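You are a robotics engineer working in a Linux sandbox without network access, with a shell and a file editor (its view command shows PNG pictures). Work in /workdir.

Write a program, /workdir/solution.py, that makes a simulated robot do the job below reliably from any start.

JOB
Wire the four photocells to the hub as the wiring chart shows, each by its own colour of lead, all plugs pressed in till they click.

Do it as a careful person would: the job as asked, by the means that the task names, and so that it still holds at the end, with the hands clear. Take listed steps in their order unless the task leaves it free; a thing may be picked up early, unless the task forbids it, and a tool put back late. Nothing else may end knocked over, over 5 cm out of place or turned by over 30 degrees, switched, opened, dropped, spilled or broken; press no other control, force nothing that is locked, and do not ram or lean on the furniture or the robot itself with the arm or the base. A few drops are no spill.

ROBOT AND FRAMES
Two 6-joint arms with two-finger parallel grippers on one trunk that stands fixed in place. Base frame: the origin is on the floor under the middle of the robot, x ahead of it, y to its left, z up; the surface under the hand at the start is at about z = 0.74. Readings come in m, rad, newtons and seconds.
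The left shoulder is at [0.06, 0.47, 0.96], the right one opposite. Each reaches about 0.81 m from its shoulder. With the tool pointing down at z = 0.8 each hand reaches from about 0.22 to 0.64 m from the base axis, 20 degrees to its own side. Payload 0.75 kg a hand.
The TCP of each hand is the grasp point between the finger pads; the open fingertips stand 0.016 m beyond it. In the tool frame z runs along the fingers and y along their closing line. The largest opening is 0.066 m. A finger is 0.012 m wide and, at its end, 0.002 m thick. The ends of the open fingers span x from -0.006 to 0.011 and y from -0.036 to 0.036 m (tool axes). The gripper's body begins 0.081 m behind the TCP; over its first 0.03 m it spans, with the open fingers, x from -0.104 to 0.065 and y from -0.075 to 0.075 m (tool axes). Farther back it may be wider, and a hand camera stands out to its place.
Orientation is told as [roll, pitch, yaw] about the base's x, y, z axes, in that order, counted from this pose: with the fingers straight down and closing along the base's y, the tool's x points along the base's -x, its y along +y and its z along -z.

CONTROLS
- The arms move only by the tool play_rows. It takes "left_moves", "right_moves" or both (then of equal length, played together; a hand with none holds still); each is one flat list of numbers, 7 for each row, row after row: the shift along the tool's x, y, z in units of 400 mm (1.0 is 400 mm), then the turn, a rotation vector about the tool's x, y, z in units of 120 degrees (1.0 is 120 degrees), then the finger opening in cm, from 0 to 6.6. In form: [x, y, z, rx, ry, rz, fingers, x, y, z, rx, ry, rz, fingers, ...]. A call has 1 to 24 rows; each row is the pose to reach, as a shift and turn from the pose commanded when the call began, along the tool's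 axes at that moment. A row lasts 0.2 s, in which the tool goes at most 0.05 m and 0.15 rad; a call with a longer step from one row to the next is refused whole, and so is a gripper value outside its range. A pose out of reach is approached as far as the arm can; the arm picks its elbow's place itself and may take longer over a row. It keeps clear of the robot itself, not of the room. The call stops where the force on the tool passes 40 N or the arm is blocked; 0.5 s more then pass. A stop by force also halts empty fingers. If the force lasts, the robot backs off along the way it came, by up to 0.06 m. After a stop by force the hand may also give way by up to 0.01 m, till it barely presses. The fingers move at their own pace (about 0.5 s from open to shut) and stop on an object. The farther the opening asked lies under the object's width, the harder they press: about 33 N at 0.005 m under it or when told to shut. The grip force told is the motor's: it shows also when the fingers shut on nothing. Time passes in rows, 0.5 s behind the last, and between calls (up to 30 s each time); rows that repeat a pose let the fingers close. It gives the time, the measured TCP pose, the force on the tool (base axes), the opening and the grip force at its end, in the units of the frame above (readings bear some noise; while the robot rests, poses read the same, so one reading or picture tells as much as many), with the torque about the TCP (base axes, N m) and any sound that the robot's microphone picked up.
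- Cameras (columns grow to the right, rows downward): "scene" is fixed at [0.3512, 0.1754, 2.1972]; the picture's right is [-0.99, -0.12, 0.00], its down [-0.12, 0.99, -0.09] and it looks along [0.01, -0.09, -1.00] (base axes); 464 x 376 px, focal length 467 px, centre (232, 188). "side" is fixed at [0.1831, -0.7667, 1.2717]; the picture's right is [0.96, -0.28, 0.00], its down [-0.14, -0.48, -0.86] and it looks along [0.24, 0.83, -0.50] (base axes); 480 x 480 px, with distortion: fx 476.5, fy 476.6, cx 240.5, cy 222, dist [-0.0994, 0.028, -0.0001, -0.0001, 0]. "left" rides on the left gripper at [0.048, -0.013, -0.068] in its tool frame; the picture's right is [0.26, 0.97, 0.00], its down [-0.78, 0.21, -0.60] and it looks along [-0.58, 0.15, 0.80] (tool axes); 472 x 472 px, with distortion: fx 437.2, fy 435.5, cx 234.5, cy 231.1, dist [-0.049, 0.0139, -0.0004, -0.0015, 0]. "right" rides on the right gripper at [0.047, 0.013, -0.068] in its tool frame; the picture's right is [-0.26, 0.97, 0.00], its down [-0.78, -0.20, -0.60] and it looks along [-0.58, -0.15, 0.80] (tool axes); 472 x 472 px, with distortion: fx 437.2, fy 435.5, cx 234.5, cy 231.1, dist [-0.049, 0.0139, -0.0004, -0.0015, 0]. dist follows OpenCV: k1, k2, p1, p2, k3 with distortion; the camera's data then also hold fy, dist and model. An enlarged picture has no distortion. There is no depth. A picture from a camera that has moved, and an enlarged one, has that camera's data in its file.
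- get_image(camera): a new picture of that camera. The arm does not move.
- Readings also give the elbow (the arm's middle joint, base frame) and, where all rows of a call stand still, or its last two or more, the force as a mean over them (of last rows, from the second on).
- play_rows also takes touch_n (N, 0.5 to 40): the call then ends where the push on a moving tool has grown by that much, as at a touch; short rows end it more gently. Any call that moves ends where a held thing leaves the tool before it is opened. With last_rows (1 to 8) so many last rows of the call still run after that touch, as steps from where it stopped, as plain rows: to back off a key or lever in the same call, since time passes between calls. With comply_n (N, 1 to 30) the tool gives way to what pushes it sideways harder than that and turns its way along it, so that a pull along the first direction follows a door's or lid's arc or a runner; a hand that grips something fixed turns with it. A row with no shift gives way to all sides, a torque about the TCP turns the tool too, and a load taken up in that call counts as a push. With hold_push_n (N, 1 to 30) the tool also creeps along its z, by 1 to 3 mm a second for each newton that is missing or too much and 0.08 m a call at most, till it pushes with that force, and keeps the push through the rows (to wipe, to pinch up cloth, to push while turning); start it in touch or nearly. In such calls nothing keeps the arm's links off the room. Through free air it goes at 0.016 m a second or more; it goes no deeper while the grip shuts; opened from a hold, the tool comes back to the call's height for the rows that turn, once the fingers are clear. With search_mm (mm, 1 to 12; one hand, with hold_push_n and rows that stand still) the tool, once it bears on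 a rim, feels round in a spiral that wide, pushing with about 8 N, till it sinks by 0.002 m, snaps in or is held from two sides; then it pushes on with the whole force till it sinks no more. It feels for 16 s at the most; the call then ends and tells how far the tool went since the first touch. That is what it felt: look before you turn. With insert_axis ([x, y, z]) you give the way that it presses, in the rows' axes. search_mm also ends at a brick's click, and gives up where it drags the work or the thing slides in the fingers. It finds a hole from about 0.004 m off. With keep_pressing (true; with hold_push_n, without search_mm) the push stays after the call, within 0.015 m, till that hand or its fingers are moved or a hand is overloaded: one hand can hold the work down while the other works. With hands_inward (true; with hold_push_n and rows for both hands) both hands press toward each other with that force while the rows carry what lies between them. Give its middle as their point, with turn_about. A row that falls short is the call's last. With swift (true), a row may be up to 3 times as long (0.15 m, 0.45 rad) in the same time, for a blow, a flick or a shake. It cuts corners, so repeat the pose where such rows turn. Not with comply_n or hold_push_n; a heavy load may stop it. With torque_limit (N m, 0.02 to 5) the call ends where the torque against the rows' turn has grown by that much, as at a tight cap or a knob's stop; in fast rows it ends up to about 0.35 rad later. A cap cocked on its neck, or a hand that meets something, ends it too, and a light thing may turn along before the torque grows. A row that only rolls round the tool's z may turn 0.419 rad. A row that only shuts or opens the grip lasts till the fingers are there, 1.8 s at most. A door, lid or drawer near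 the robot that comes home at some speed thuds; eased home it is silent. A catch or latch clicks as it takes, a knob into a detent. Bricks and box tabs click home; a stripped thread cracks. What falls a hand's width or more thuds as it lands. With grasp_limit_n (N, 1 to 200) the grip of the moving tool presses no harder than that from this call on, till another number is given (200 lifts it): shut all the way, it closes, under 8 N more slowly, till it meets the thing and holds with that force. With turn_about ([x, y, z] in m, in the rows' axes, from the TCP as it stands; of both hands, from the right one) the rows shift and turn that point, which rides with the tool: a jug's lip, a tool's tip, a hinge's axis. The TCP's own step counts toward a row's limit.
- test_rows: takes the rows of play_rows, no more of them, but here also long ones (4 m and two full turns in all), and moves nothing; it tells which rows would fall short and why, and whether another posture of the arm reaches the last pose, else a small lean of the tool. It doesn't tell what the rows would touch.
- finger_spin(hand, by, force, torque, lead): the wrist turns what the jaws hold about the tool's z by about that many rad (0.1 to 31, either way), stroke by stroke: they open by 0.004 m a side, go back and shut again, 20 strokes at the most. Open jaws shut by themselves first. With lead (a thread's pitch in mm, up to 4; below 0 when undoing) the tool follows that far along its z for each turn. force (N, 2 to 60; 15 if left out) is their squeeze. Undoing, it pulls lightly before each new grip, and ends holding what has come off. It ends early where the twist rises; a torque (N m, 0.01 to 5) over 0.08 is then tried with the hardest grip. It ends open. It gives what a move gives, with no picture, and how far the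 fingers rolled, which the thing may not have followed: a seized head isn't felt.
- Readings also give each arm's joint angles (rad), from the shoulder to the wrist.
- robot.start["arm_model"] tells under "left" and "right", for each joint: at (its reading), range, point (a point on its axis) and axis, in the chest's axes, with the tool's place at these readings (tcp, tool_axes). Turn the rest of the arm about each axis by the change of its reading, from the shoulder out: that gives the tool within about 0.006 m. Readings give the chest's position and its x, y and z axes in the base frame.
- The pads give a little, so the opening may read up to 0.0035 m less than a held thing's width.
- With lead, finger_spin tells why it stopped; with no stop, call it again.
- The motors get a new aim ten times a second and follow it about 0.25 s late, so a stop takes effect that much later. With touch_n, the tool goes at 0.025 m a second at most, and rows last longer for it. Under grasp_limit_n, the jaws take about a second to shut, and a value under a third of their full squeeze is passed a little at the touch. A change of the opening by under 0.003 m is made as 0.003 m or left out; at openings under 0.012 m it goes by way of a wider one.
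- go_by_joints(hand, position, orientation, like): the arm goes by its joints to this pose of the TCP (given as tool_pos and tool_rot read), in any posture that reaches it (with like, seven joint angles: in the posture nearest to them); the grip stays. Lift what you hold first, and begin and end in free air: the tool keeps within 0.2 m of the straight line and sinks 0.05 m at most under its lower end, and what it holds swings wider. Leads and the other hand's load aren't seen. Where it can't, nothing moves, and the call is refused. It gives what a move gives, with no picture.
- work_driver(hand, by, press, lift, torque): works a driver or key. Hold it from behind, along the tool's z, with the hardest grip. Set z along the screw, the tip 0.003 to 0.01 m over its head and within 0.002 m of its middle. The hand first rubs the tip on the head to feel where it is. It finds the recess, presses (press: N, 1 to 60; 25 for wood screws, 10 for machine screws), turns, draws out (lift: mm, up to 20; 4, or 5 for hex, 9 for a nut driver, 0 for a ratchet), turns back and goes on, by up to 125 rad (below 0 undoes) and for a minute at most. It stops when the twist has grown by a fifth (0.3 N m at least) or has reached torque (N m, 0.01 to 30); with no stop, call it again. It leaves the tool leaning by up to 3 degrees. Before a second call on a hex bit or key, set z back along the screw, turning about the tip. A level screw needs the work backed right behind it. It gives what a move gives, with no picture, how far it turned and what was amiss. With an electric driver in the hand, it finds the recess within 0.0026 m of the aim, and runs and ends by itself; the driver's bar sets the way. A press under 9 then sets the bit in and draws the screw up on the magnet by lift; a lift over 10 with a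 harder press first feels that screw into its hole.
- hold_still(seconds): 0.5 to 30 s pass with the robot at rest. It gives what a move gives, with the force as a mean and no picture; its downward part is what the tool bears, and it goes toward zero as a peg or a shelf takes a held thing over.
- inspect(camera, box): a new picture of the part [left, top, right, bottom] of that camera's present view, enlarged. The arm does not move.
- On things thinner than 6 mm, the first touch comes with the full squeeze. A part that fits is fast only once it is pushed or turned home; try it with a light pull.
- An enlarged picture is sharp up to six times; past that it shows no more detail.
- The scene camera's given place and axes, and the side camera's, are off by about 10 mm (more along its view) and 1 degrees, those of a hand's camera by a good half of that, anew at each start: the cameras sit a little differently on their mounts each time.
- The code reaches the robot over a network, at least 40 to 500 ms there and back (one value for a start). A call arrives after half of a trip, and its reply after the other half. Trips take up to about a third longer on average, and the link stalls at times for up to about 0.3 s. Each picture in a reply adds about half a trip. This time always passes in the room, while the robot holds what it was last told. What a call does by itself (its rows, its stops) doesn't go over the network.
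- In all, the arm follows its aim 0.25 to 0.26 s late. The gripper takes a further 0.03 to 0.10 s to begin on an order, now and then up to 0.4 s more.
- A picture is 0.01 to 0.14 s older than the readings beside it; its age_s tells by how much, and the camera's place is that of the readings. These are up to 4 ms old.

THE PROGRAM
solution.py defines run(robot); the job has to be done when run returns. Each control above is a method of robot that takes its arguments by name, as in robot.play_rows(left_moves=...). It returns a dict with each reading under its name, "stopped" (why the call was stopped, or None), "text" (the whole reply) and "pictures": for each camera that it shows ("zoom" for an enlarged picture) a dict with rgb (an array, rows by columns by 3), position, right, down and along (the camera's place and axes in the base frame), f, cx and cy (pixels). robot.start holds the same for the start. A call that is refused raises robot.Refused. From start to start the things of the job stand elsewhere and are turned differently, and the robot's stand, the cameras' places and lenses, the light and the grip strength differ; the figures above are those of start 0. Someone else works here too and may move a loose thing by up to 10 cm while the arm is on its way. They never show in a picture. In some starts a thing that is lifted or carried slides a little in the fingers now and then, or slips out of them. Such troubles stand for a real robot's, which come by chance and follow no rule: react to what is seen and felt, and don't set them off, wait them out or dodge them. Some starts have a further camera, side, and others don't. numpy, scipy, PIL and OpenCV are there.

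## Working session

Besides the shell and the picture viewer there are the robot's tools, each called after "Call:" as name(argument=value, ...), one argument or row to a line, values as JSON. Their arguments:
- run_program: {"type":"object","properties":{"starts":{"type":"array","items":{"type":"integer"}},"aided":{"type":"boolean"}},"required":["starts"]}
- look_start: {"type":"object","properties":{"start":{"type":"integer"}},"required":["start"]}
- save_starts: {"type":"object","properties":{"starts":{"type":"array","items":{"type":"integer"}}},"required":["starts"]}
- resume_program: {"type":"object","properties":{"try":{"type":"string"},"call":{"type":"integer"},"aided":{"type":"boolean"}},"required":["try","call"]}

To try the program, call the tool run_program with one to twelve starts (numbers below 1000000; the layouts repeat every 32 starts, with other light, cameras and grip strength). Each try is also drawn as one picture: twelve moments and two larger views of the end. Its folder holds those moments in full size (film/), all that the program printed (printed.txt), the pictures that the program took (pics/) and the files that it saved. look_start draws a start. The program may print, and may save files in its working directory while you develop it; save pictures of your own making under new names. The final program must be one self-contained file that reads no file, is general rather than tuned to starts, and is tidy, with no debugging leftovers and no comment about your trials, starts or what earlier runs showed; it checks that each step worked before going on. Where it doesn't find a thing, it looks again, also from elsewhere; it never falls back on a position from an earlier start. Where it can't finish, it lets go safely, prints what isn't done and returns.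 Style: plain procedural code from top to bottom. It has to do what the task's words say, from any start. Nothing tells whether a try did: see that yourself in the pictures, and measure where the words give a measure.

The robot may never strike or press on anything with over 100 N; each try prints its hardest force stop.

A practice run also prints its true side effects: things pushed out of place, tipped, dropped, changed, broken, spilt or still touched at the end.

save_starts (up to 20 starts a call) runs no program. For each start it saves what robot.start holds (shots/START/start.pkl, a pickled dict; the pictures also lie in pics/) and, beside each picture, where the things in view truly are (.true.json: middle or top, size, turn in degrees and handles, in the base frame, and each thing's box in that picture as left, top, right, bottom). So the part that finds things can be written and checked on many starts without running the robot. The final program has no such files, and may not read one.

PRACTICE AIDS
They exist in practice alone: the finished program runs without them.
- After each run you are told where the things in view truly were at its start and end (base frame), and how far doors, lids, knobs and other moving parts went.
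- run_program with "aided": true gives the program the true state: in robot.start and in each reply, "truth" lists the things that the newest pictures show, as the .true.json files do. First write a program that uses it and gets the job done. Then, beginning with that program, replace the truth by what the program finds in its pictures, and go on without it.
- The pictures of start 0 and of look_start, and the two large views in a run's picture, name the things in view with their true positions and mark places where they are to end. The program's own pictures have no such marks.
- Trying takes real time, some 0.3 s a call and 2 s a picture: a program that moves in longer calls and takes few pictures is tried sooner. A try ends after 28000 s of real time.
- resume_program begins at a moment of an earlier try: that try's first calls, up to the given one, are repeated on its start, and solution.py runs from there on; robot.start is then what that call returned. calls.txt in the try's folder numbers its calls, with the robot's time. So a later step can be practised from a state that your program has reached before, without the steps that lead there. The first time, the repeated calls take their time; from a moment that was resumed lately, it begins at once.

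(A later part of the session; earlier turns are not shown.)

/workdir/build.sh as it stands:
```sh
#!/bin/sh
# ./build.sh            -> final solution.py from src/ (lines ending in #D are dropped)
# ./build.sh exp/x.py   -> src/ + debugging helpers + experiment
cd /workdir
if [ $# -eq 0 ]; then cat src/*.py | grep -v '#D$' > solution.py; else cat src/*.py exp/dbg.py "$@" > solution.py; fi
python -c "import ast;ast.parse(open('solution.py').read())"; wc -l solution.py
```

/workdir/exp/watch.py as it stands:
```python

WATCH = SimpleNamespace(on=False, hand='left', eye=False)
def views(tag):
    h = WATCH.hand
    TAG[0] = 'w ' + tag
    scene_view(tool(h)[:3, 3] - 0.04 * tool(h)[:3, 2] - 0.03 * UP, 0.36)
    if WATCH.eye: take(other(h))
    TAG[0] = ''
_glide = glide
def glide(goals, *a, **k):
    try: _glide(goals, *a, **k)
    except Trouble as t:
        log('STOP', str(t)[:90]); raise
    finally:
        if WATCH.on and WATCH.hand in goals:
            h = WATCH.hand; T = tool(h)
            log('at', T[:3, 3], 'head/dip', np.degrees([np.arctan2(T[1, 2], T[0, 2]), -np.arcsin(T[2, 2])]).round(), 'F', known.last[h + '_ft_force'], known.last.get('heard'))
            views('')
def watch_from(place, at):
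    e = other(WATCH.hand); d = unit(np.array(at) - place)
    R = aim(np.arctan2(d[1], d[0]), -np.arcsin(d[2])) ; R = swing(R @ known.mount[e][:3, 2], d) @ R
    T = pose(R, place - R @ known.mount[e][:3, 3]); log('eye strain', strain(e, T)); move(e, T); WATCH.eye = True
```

```bash
cd /workdir && sed -i 's/T1040/782.1/' exp/e33.py && ./build.sh exp/watch.py exp/cases.py exp/e33.py
```

```text
2323 solution.py
```

Call:
resume_program(
  try="061_start1040",
  call=440,
  aided=true,
)

```text
start 1040: the program ran to its end; ended at 1198 s after 241 calls; force stops 0; side effects: none; picture: runs/072_start1040/film.png
truly, at the start (base frame, m): yellow lead middle [0.424, -0.258, 0.743]; yellow plug middle [0.296, -0.244, 0.746], turned -82.0 degrees; yellow plug middle [0.303, -0.291, 0.746], turned -82.0 degrees; green lead middle [0.59, 0.295, 0.743]; green plug middle [0.473, 0.346, 0.746], turned -103.0 degrees; green plug middle [0.462, 0.3, 0.746], turned -103.0 degrees; blue lead middle [0.591, 0.432, 0.743]; blue plug middle [0.47, 0.474, 0.746], turned -98.0 degrees; blue plug middle [0.463, 0.427, 0.746], turned -98.0 degrees; red lead middle [0.585, -0.179, 0.743]; red plug middle [0.465, -0.167, 0.746], turned -94.0 degrees; red plug middle [0.461, -0.215, 0.746], turned -94.0 degrees
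truly, at the end (base frame, m): yellow lead middle [0.451, 0.115, 0.845]; yellow plug middle [0.45, 0.023, 0.801], turned 134.0 degrees; yellow plug middle [0.562, 0.191, 0.837], turned 68.0 degrees; green lead middle [0.533, 0.126, 0.828]; green plug middle [0.562, 0.117, 0.838], turned -95.0 degrees; green plug middle [0.45, 0.175, 0.801], turned -25.0 degrees; blue lead middle [0.546, -0.004, 0.84]; blue plug middle [0.562, 0.043, 0.837], turned -96.0 degrees; blue plug middle [0.45, -0.015, 0.801], turned 63.0 degrees; red lead middle [0.462, 0.013, 0.839]; red plug middle [0.562, -0.031, 0.837], turned 95.0 degrees; red plug middle [0.45, 0.099, 0.802], turned 40.0 degrees; long belt module middle [0.285, -0.735, 0.747], turned -88.0 degrees; short belt module middle [0.375, -0.72, 0.747], turned -91.0 degrees; long belt module middle [0.465, -0.735, 0.747], turned -91.0 degrees; short belt module middle [0.285, -0.835, 0.747], turned -88.0 degrees
Trying again with the red lead: the cord has caught on a gripper.
```

Call:
resume_program(
  try="061_start1048",
  call=289,
  aided=true,
)

```text
start 1048: the program ran to its end; ended at 1468 s after 516 calls; force stops 1, the hardest at 40 N; side effects: none; picture: runs/073_start1048/film.png
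truly, at the start (base frame, m): yellow lead middle [0.598, -0.238, 0.743]; yellow plug middle [0.47, -0.241, 0.746], turned -78.0 degrees; yellow plug middle [0.48, -0.288, 0.746], turned -78.0 degrees; green lead middle [0.51, 0.34, 0.743]; green plug middle [0.383, 0.327, 0.746], turned -74.0 degrees; green plug middle [0.396, 0.281, 0.746], turned -74.0 degrees; blue lead middle [0.546, 0.514, 0.743]; blue plug middle [0.428, 0.464, 0.746], turned -56.0 degrees; blue plug middle [0.455, 0.424, 0.746], turned -56.0 degrees; red lead middle [0.453, -0.188, 0.743]; red plug middle [0.354, -0.123, 0.746], turned -127.0 degrees; red plug middle [0.324, -0.161, 0.746], turned -127.0 degrees
truly, at the end (base frame, m): yellow lead middle [0.452, 0.118, 0.859]; yellow plug middle [0.451, 0.023, 0.801], turned 114.0 degrees; yellow plug middle [0.562, 0.191, 0.838], turned 81.0 degrees; green lead middle [0.519, 0.199, 0.851]; green plug middle [0.45, 0.175, 0.802], turned 93.0 degrees; green plug middle [0.562, 0.117, 0.837], turned -100.0 degrees; blue lead middle [0.481, 0.024, 0.838]; blue plug middle [0.45, -0.015, 0.802], turned 124.0 degrees; blue plug middle [0.562, 0.043, 0.837], turned -106.0 degrees; red lead middle [0.523, 0.067, 0.836]; red plug middle [0.45, 0.099, 0.801], turned 135.0 degrees; red plug middle [0.562, -0.031, 0.838], turned -12.0 degrees; long belt module middle [0.285, -0.735, 0.747], turned -88.0 degrees; short belt module middle [0.375, -0.72, 0.747], turned -91.0 degrees; long belt module middle [0.465, -0.735, 0.747], turned -91.0 degrees; short belt module middle [0.285, -0.835, 0.747], turned -88.0 degrees
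Trying again with the blue lead: the cord was looped round the left hand.
Trying again with the blue lead: the blue lead is no longer where it was.
Trying again with the blue lead: stopped in row 7 (left hand): the force on the tool passed its limit at 40 N (the readings are from after the stop); the commanded pose is now the measured one.
The blue lead is put down again: the blue lead is no longer where it was.
```

Call:
resume_program(
  try="061_start1039",
  call=633,
  aided=true,
)

```text
start 1039: the program ran to its end; ended at 2200 s after 574 calls; force stops 0; side effects: none; picture: runs/074_start1039/film.png
truly, at the start (base frame, m): yellow lead middle [0.441, -0.35, 0.743]; yellow plug middle [0.352, -0.258, 0.746], turned -125.0 degrees; yellow plug middle [0.325, -0.297, 0.746], turned -125.0 degrees; green lead middle [0.369, 0.368, 0.743]; green plug middle [0.241, 0.37, 0.746], turned -80.0 degrees; green plug middle [0.249, 0.323, 0.746], turned -80.0 degrees; blue lead middle [0.471, 0.435, 0.743]; blue plug middle [0.347, 0.469, 0.746], turned -94.0 degrees; blue plug middle [0.343, 0.421, 0.746], turned -94.0 degrees; red lead middle [0.429, -0.059, 0.743]; red plug middle [0.299, -0.07, 0.746], turned -64.0 degrees; red plug middle [0.32, -0.113, 0.746], turned -64.0 degrees; wiring chart middle [0.641, 0.047, 0.873], turned -90.0 degrees
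truly, at the end (base frame, m): yellow lead middle [0.386, 0.117, 0.84]; yellow plug middle [0.35, 0.072, 0.802], turned -114.0 degrees; yellow plug middle [0.461, 0.24, 0.838], turned 93.0 degrees; green lead middle [0.426, 0.236, 0.84]; green plug middle [0.351, 0.225, 0.802], turned 8.0 degrees; green plug middle [0.462, 0.167, 0.837], turned -109.0 degrees; blue lead middle [0.396, 0.017, 0.83]; blue plug middle [0.35, 0.035, 0.801], turned -129.0 degrees; blue plug middle [0.462, 0.093, 0.838], turned -72.0 degrees; red lead middle [0.388, 0.124, 0.876]; red plug middle [0.462, 0.019, 0.837], turned -101.0 degrees; red plug middle [0.349, 0.148, 0.802], turned 103.0 degrees; short belt module middle [0.275, -0.67, 0.747], turned -91.0 degrees; long belt module middle [0.185, -0.685, 0.747], turned -88.0 degrees; long belt module middle [0.365, -0.685, 0.747], turned -91.0 degrees; long belt module middle [0.275, -0.785, 0.747], turned -93.0 degrees
Trying again with the yellow lead: the cord was looped round the left hand.
Trying again with the yellow lead: the right hand misses the hanging yellow lead.
```

```bash
cd /workdir; grep -vE "^[0-9]+ +(press|tip error|grip|gap|hold|drop)" runs/073_start1048/trace.txt | cut -c1-190 | head -70
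```

```text
528 CASE 061_start1048 289 left port 6 {'WIDE': 'green', 'port 1': 'green', 'PUSHER': 'blue', 'port 6': 'blue'}
528 STEP blue ['right', 'left'] {'left': 'plug', 'right': None} ['port 6']
534 HEARD None STOP stopped in row 5 (left hand): the force on the tool changed by as much as was asked; the commanded pose now lies on the row's line, as far along as the tool got
534 STOP stopped in row 5 (left hand): the force on the tool changed by as much as was asked; the c
534 FELT [('left', array([ 0.4415, -0.0014,  0.8471]), array([ 0.4513, -0.006 ,  1.06  ]), [0.7, -2.2, -2.8])]
534 UNPLUG
559 HEARD pop STOP None
588 HEARD thud STOP None
599 TROUBLE the cord was looped round the left hand
600 STEP blue ['right', 'left'] {'left': None, 'right': None} ['port 6']
618 pick left plug [0.363  0.124  0.7463] [-0.9848 -0.1736  0.    ] 1.458
622 TROUBLE the blue lead is no longer where it was
638 STEP blue ['right', 'left'] {'left': None, 'right': None} ['port 6']
714 HEARD None STOP stopped in row 7 (left hand): the force on the tool passed its limit at 40 N (the readings are from after the stop); the commanded pose is now the measured one
714 TROUBLE stopped in row 7 (left hand): the force on the tool passed its limit at 40 N (the readings are from after the stop); the commanded pose is now the measured one
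731 STEP blue ['right', 'left'] {'left': None, 'right': None} ['port 6']
751 pick left plug [0.3812 0.125  0.7463] [1. 0. 0.] 2.1
761 TROUBLE the blue lead is no longer where it was
783 STEP blue ['right', 'left'] {'left': None, 'right': None} ['port 6']
847 HEARD pop STOP None
850 STEP blue ['left'] {'left': 'plug', 'right': None} ['PUSHER', 'port 6']
886 hanging [0.3314 0.0692 0.993 ] [ 0.123  -0.188  -0.9745] 0.76958334 1.0
888 hanging [0.3292 0.0686 0.9929] [ 0.1297 -0.1796 -0.9752] 0.76958334 1.0
892 hanging [0.3333 0.0739 0.9927] [ 0.1756 -0.125  -0.9765] 1.0 0.977
894 hanging [0.3329 0.0738 0.9926] [ 0.1714 -0.1273 -0.9769] 1.0 0.977
897 hanging [0.3341 0.0748 0.9921] [ 0.2163 -0.1036 -0.9708] 1.0 1.0
899 hanging [0.3339 0.0748 0.9922] [ 0.2123 -0.1086 -0.9712] 1.0 0.977
904 STEP blue ['left'] {'left': 'plug', 'right': 'neck'} ['PUSHER', 'port 6']
927 held [ 3.4022 -0.348   8.4251] [0.7305 0.0051 0.6829] tip moved [-2.4367 -0.2193 -2.1259] 0.849
927 plug in left PUSHER -5.0 0.428
934 glide miss 5.531
936 glide miss 2.547
937 held [ 3.3315 -0.3307  9.4325] [0.7101 0.0006 0.7041] tip moved [-0.5811 -0.0954  1.538 ] 0.885
956 HEARD snap STOP None
958 CLICK PUSHER [0. 0.] 0
968 STEP blue ['right', 'left'] {'left': None, 'right': 'neck'} ['port 6']
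979 hanging [0.39   0.0336 0.9697] [-0.0026  0.0947 -0.9955] 0.97327435 1.0
982 hanging [0.3895 0.0338 0.9698] [-0.0058  0.1138 -0.9935] 0.9767724 1.0
982 offer -85.0 [-7. -0.  0.] 0.522
989 hanging [0.3902 0.0281 0.9688] [-0.0033  0.0546 -0.9985] 1.0 1.0
993 hanging [0.3907 0.0263 0.9699] [ 0.0037  0.0353 -0.9994] 0.98958063 1.0
993 offer -85.0 [0. 0. 0.] 1
998 hanging [0.3907 0.0256 0.9708] [-0.0025  0.0662 -0.9978] 0.9940588 1.0
999 hanging [0.3908 0.0256 0.9713] [ 0.0028  0.0509 -0.9987] 0.99574524 1.0
1003 hanging [0.3905 0.0255 0.9721] [ 0.0039  0.0559 -0.9984] 1.0 1.0
1005 hanging [0.3904 0.0254 0.9725] [ 0.0055  0.0575 -0.9983] 1.0 1.0
1008 STEP blue ['right', 'left'] {'left': 'plug', 'right': 'neck'} ['port 6']
1008 held [ 4.7288 -0.358  13.9227] [0.7692 0.0003 0.639 ] tip moved [-1.4835 -0.3514  1.6687] 0.959
1017 plug in left port 6 -20.0 0.679
1021 glide miss 2.114
1023 glide miss 3.161
1024 held [ 4.6526 -0.3644 14.3182] [0.7752 0.0012 0.6317] tip moved [0.0747 0.0165 0.2121] 0.895
1043 HEARD snap STOP None
1044 CLICK port 6 [0. 0.] 0
1067 STEP red ['right'] {'left': None, 'right': None} ['OUTFEED', 'port 3']
1067 pick right plug [ 0.3275 -0.1609  0.7463] [-0.766   0.6428  0.    ] 1.9
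1078 pick right plug [ 0.3261 -0.1598  0.7463] [-0.766   0.6428  0.    ] 1.9
1082 pick error [0.001  0.0002 0.0006] [-4.0, -3.5, 6.8]
1108 moved yellow [np.int64(2), np.int64(0)]
1108 STEP red ['right'] {'left': None, 'right': 'plug'} ['OUTFEED', 'port 3']
1119 hanging [0.3189 0.0219 0.9663] [-0.0018 -0.1165 -0.9932] 0.98774606 1.0
1121 hanging [0.3224 0.011  0.9655] [-0.0146 -0.1393 -0.9901] 1.0 1.0
1122 hanging [0.3223 0.0106 0.9662] [-0.0135 -0.1403 -0.99  ] 0.9937125 1.0
1126 hanging [0.3243 0.0089 0.9653] [ 0.0265 -0.1638 -0.9861] 1.0 1.0
1128 hanging [0.3241 0.0093 0.9653] [ 0.0306 -0.1645 -0.9859] 1.0 1.0
1131 hanging [0.3242 0.0091 0.965 ] [ 0.0403 -0.1712 -0.9844] 1.0 1.0
1132 hanging [0.3243 0.0091 0.9649] [ 0.0374 -0.1714 -0.9845] 1.0 1.0
1138 STEP red ['right'] {'left': 'neck', 'right': 'plug'} ['OUTFEED', 'port 3']
1160 held [ 6.4059  0.0721 13.865 ] [ 0.8494 -0.001   0.5278] tip moved [ 1.7235  0.0467 -0.8577] 0.776
1160 plug in right OUTFEED 70.0 0.76
```

```bash
cd /workdir && cat at.py; grep -vE "^[0-9]+ +(press|tip error|grip|gap|hold|drop)" runs/074_start1039/trace.txt | cut -c1-150 | head -70; grep -h "glide miss" runs/07[234]_*/trace.txt | awk '{printf "%s ", $4}'
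```

```text
# at.py COLS RUN:t0:t1[:cam/tag substring] ... -> tmp/a.png of pictures taken in those time spans
import sys
exec(open('dev.py').read())
ims=[]
for a in sys.argv[2:]:
    run,t0,t1,*sel=a.split(':'); L=logs(run)
    for i,e in enumerate(L):
        if float(t0)<=round(e['t'])<=float(t1) and (not sel or sel[0] in e['cam']+'/'+e['tag']):
            s=float(os.environ.get('S',0.6)); im=cv2.resize(np.clip(e['pic']['rgb']*float(os.environ.get('G',1.2)),0,255).astype('u1'),(int(472*s),int(472*s)),interpolation=cv2.INTER_AREA)
            cv2.putText(im,f"{run[9:]} #{i} {e['tag']} t{e['t']:.0f}",(4,im.shape[0]-6),0,.42,(255,0,255),1);ims.append(im)
mont(ims[:24],int(sys.argv[1]),'tmp/a.png')
1188 CASE 061_start1039 633 left port 5 {'WIDE': 'green', 'port 1': 'green', 'PUSHER': 'blue', 'port 6': 'blue', 'LANE': 'yellow', 'port 5': 'yellow',
1188 STEP yellow ['left'] {'left': 'plug', 'right': None} ['port 5']
1197 HEARD None STOP stopped in row 10 (left hand): the force on the tool changed by as much as was asked; the commanded pose now lies on the row's li
1197 STOP stopped in row 10 (left hand): the force on the tool changed by as much as was asked; the 
1197 FELT [('left', array([0.3668, 0.0899, 0.9495]), array([0.3528, 0.0705, 1.06  ]), [2.4, -1.8, -1.6])]
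1197 UNPLUG
1218 HEARD pop STOP None
1247 HEARD thud STOP None
1253 TROUBLE the cord was looped round the left hand
1254 STEP yellow ['left'] {'left': None, 'right': None} ['port 5']
1328 HEARD pop STOP None
1332 STEP yellow ['left'] {'left': 'plug', 'right': None} ['LANE', 'port 5']
1366 hanging [0.3745 0.0763 1.0104] [-0.5532  0.1666 -0.8162] 0.5482905 0.697
1368 hanging [0.3439 0.0551 1.0087] [-0.5646  0.1484 -0.8119] 0.5134042 0.602
1370 hanging [0.3565 0.064  1.0105] [-0.4528  0.383  -0.8051] 0.5504859 0.677
1372 hanging [0.3665 0.0708 1.01  ] [-0.4801  0.2474 -0.8416] 0.52706563 0.627
1374 hanging [0.3726 0.0762 1.0094] [-0.5472  0.1746 -0.8186] 0.52117753 0.661
1377 hanging [0.3411 0.0526 1.008 ] [-0.5824  0.1504 -0.7989] 0.53106993 0.619
1379 hanging [0.3458 0.0556 1.0107] [-0.432   0.4572 -0.7774] 0.5389091 0.638
1381 hanging [0.3438 0.0517 1.0133] [ 0.0552  0.8106 -0.583 ] 0.49745888 0.676
1428 caged 0.0
1434 comb 0.23 0.502 0.0 [2.0, 1.0, 4.3] [4.2, -3.9, 3.5]
1436 comb 0.241 0.604 0.0 [1.3, 0.7, 5.0] [3.5, -3.2, 3.1]
1438 comb 0.254 0.906 0.0 [0.6, 1.7, 3.6] [2.5, -2.3, 3.2]
1439 comb 0.265 1.113 0.0 [1.1, 0.8, 3.6] [3.6, -3.6, 2.6]
1441 comb 0.277 1.522 0.0 [0.8, 1.3, 3.6] [2.9, -2.4, 3.0]
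1443 comb 0.29 1.321 0.0 [0.1, 0.3, 4.3] [4.0, -4.3, 3.2]
1444 comb 0.303 1.526 0.0 [1.4, 0.9, 3.5] [4.2, -2.8, 3.0]
1446 comb 0.313 1.705 0.0 [1.7, 1.4, 3.7] [3.8, -2.1, 2.3]
1448 comb 0.325 1.414 0.0 [-0.1, -0.1, 3.6] [2.5, -3.2, 2.8]
1449 comb 0.337 1.517 0.0 [1.6, 1.3, 4.1] [3.6, -2.1, 1.0]
1451 comb 0.35 1.625 0.0 [1.7, 0.8, 3.4] [3.4, -2.5, 1.2]
1453 comb 0.36 1.726 0.0 [2.3, 0.3, 2.6] [2.3, -1.2, 1.9]
1454 comb 0.373 1.83 0.0 [1.6, 0.6, 4.2] [2.7, -2.3, 0.8]
1456 comb 0.383 2.13 0.0 [1.6, 1.1, 5.5] [2.5, -1.2, -0.1]
1458 comb 0.389 4.94 0.0 [0.3, 0.7, 7.8] [0.1, -0.2, -3.6]
1480 hanging [0.36   0.0589 0.9758] [-0.173   0.7249 -0.6667] 0.94706756 1.0
1482 hanging [0.32   0.0438 0.9755] [-0.0724  0.7365 -0.6725] 0.98730737 0.928
1485 hanging [0.2728 0.0224 0.9789] [-0.1642  0.6919 -0.7031] 0.9828697 0.923
1487 hanging [ 0.2763 -0.0046  0.9807] [-0.0668  0.6597 -0.7486] 0.9510248 0.864
1489 hanging [0.373  0.0403 0.9747] [-0.3151  0.6124 -0.725 ] 0.96228105 0.969
1491 hanging [0.3444 0.033  0.9741] [-0.1385  0.6966 -0.704 ] 0.9529122 0.909
1493 hanging [0.334  0.0294 0.9745] [-0.2985  0.6368 -0.7109] 0.95543337 0.909
1495 hanging [0.3311 0.0282 0.975 ] [-0.2429  0.6665 -0.7049] 0.9452276 0.919
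1500 hanging [0.3191 0.0206 0.9766] [-0.0151  0.72   -0.6938] 0.9874439 0.876
1502 hanging [0.3195 0.0206 0.9768] [-0.0341  0.7149 -0.6984] 0.99456024 0.879
1505 hanging [0.3207 0.0217 0.977 ] [-0.0248  0.7185 -0.6951] 0.9840256 0.818
1507 hanging [0.319  0.0208 0.9775] [-0.0065  0.7215 -0.6924] 0.9919759 0.843
1524 TROUBLE the right hand misses the hanging yellow lead
1533 STEP yellow ['left'] {'left': 'plug', 'right': None} ['LANE', 'port 5']
1545 hanging [0.3396 0.0287 0.9729] [-0.2551  0.6515 -0.7145] 0.96887904 0.932
1547 hanging [0.3278 0.0236 0.9739] [-0.0857  0.7053 -0.7037] 0.9707363 0.968
1550 hanging [0.3257 0.0232 0.9737] [-0.1186  0.6856 -0.7183] 0.9684958 0.976
1597 caged 0.0
1604 comb 0.23 0.002 0.0 [1.1, 1.2, 4.1] [2.4, -1.1, 3.2]
1606 comb 0.24 0.411 0.0 [0.7, 0.7, 3.1] [0.6, -1.4, 2.2]
1607 comb 0.252 0.812 0.0 [2.0, -0.2, 4.0] [1.8, -1.7, 3.5]
1609 comb 0.264 1.094 0.0 [1.3, 1.4, 3.7] [1.1, -0.1, 2.1]
1610 comb 0.276 1.394 0.0 [1.3, 1.4, 3.5] [1.1, 0.7, 1.8]
1612 comb 0.288 1.698 0.0 [0.9, 1.8, 3.7] [0.9, 0.5, 2.1]
1614 comb 0.3 1.905 0.0 [1.3, 1.2, 3.5] [0.6, -0.3, 1.8]
1615 comb 0.313 1.813 0.0 [1.5, 1.2, 3.3] [0.0, 0.2, 0.9]
1617 comb 0.324 1.915 0.0 [1.9, 1.8, 3.2] [-1.2, 1.8, -0.8]
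1619 comb 0.336 2.024 0.0 [1.8, 1.5, 3.8] [-1.5, 2.1, -0.1]
1620 comb 0.348 2.126 0.0 [0.9, 0.9, 3.5] [-0.4, 2.1, 0.2]
1622 comb 0.359 2.128 0.0 [0.3, 1.7, 3.9] [-0.5, 1.8, -1.4]
1624 comb 0.372 2.228 0.0 [2.1, 1.6, 4.2] [-0.5, 1.4, -1.5]
1625 comb 0.382 2.407 0.0 [1.0, 1.8, 3.7] [-0.6, 1.9, -0.6]
1627 comb 0.396 2.707 0.0 [1.4, 1.0, 4.2] [-1.0, 1.7, -1.1]
1629 comb 0.406 2.809 0.0 [2.1, -0.4, 3.3] [-0.1, 1.4, -0.6]
47.166 4.238 5.095 4.282 3.401 5.632 5.733 3.291 3.149 5.531 2.547 2.114 3.161 4.939 2.014 3.009 2.628 5.426 3.159 4.126 1.666 5.48 2.968 5.654 4.51 4.832 2.889 5.5 5.207 
```

```bash
cd /workdir && S=0.55 python at.py 5 073_start1048:586:762 && awk '$2>=695 && $2<=732' runs/073_start1048/calls.txt | cut -c1-80
```

```text
371 697.4 s play_rows
372 700.3 s play_rows
373 703.1 s play_rows
374 706.0 s play_rows
375 708.8 s play_rows
376 711.8 s play_rows
377 714.0 s play_rows
378 714.1 s inspect
379 715.4 s hold_still
380 717.2 s play_rows
381 726.7 s play_rows
382 731.4 s play_rows
383 731.7 s inspect
384 731.9 s inspect
```

View /workdir/tmp/a.png

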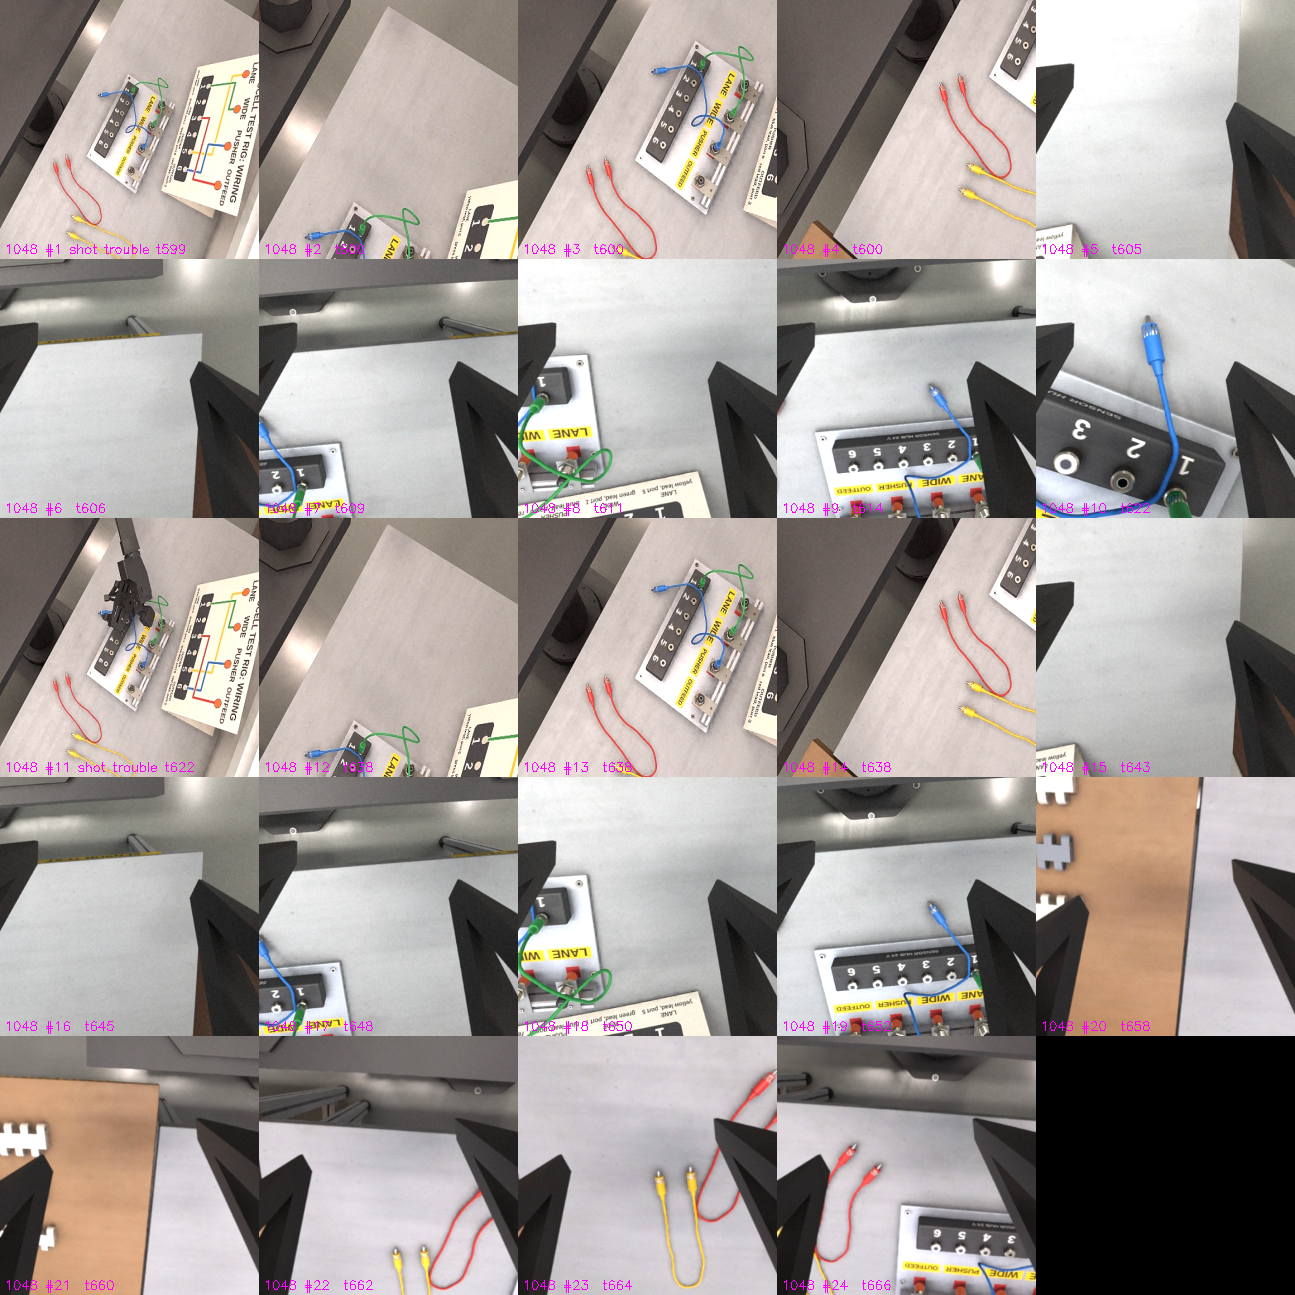

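```bash
cd /workdir && ./build.sh && python lint.py | grep -v shadows; md5sum solution.py; rm -rf tmp/src_v5; cp -r src tmp/src_v5; cp solution.py tmp/plain_v5.py; grep -nE "log\(|snap\(|shot\(|TAG|pickle|open\(" solution.py; awk 'length>120' solution.py | wc -l
```

```text
2104 solution.py
{'rig_guess': 2, 'lens': 2}
d2c5fe76e1164611d689daa13bb37b74  solution.py
0
```

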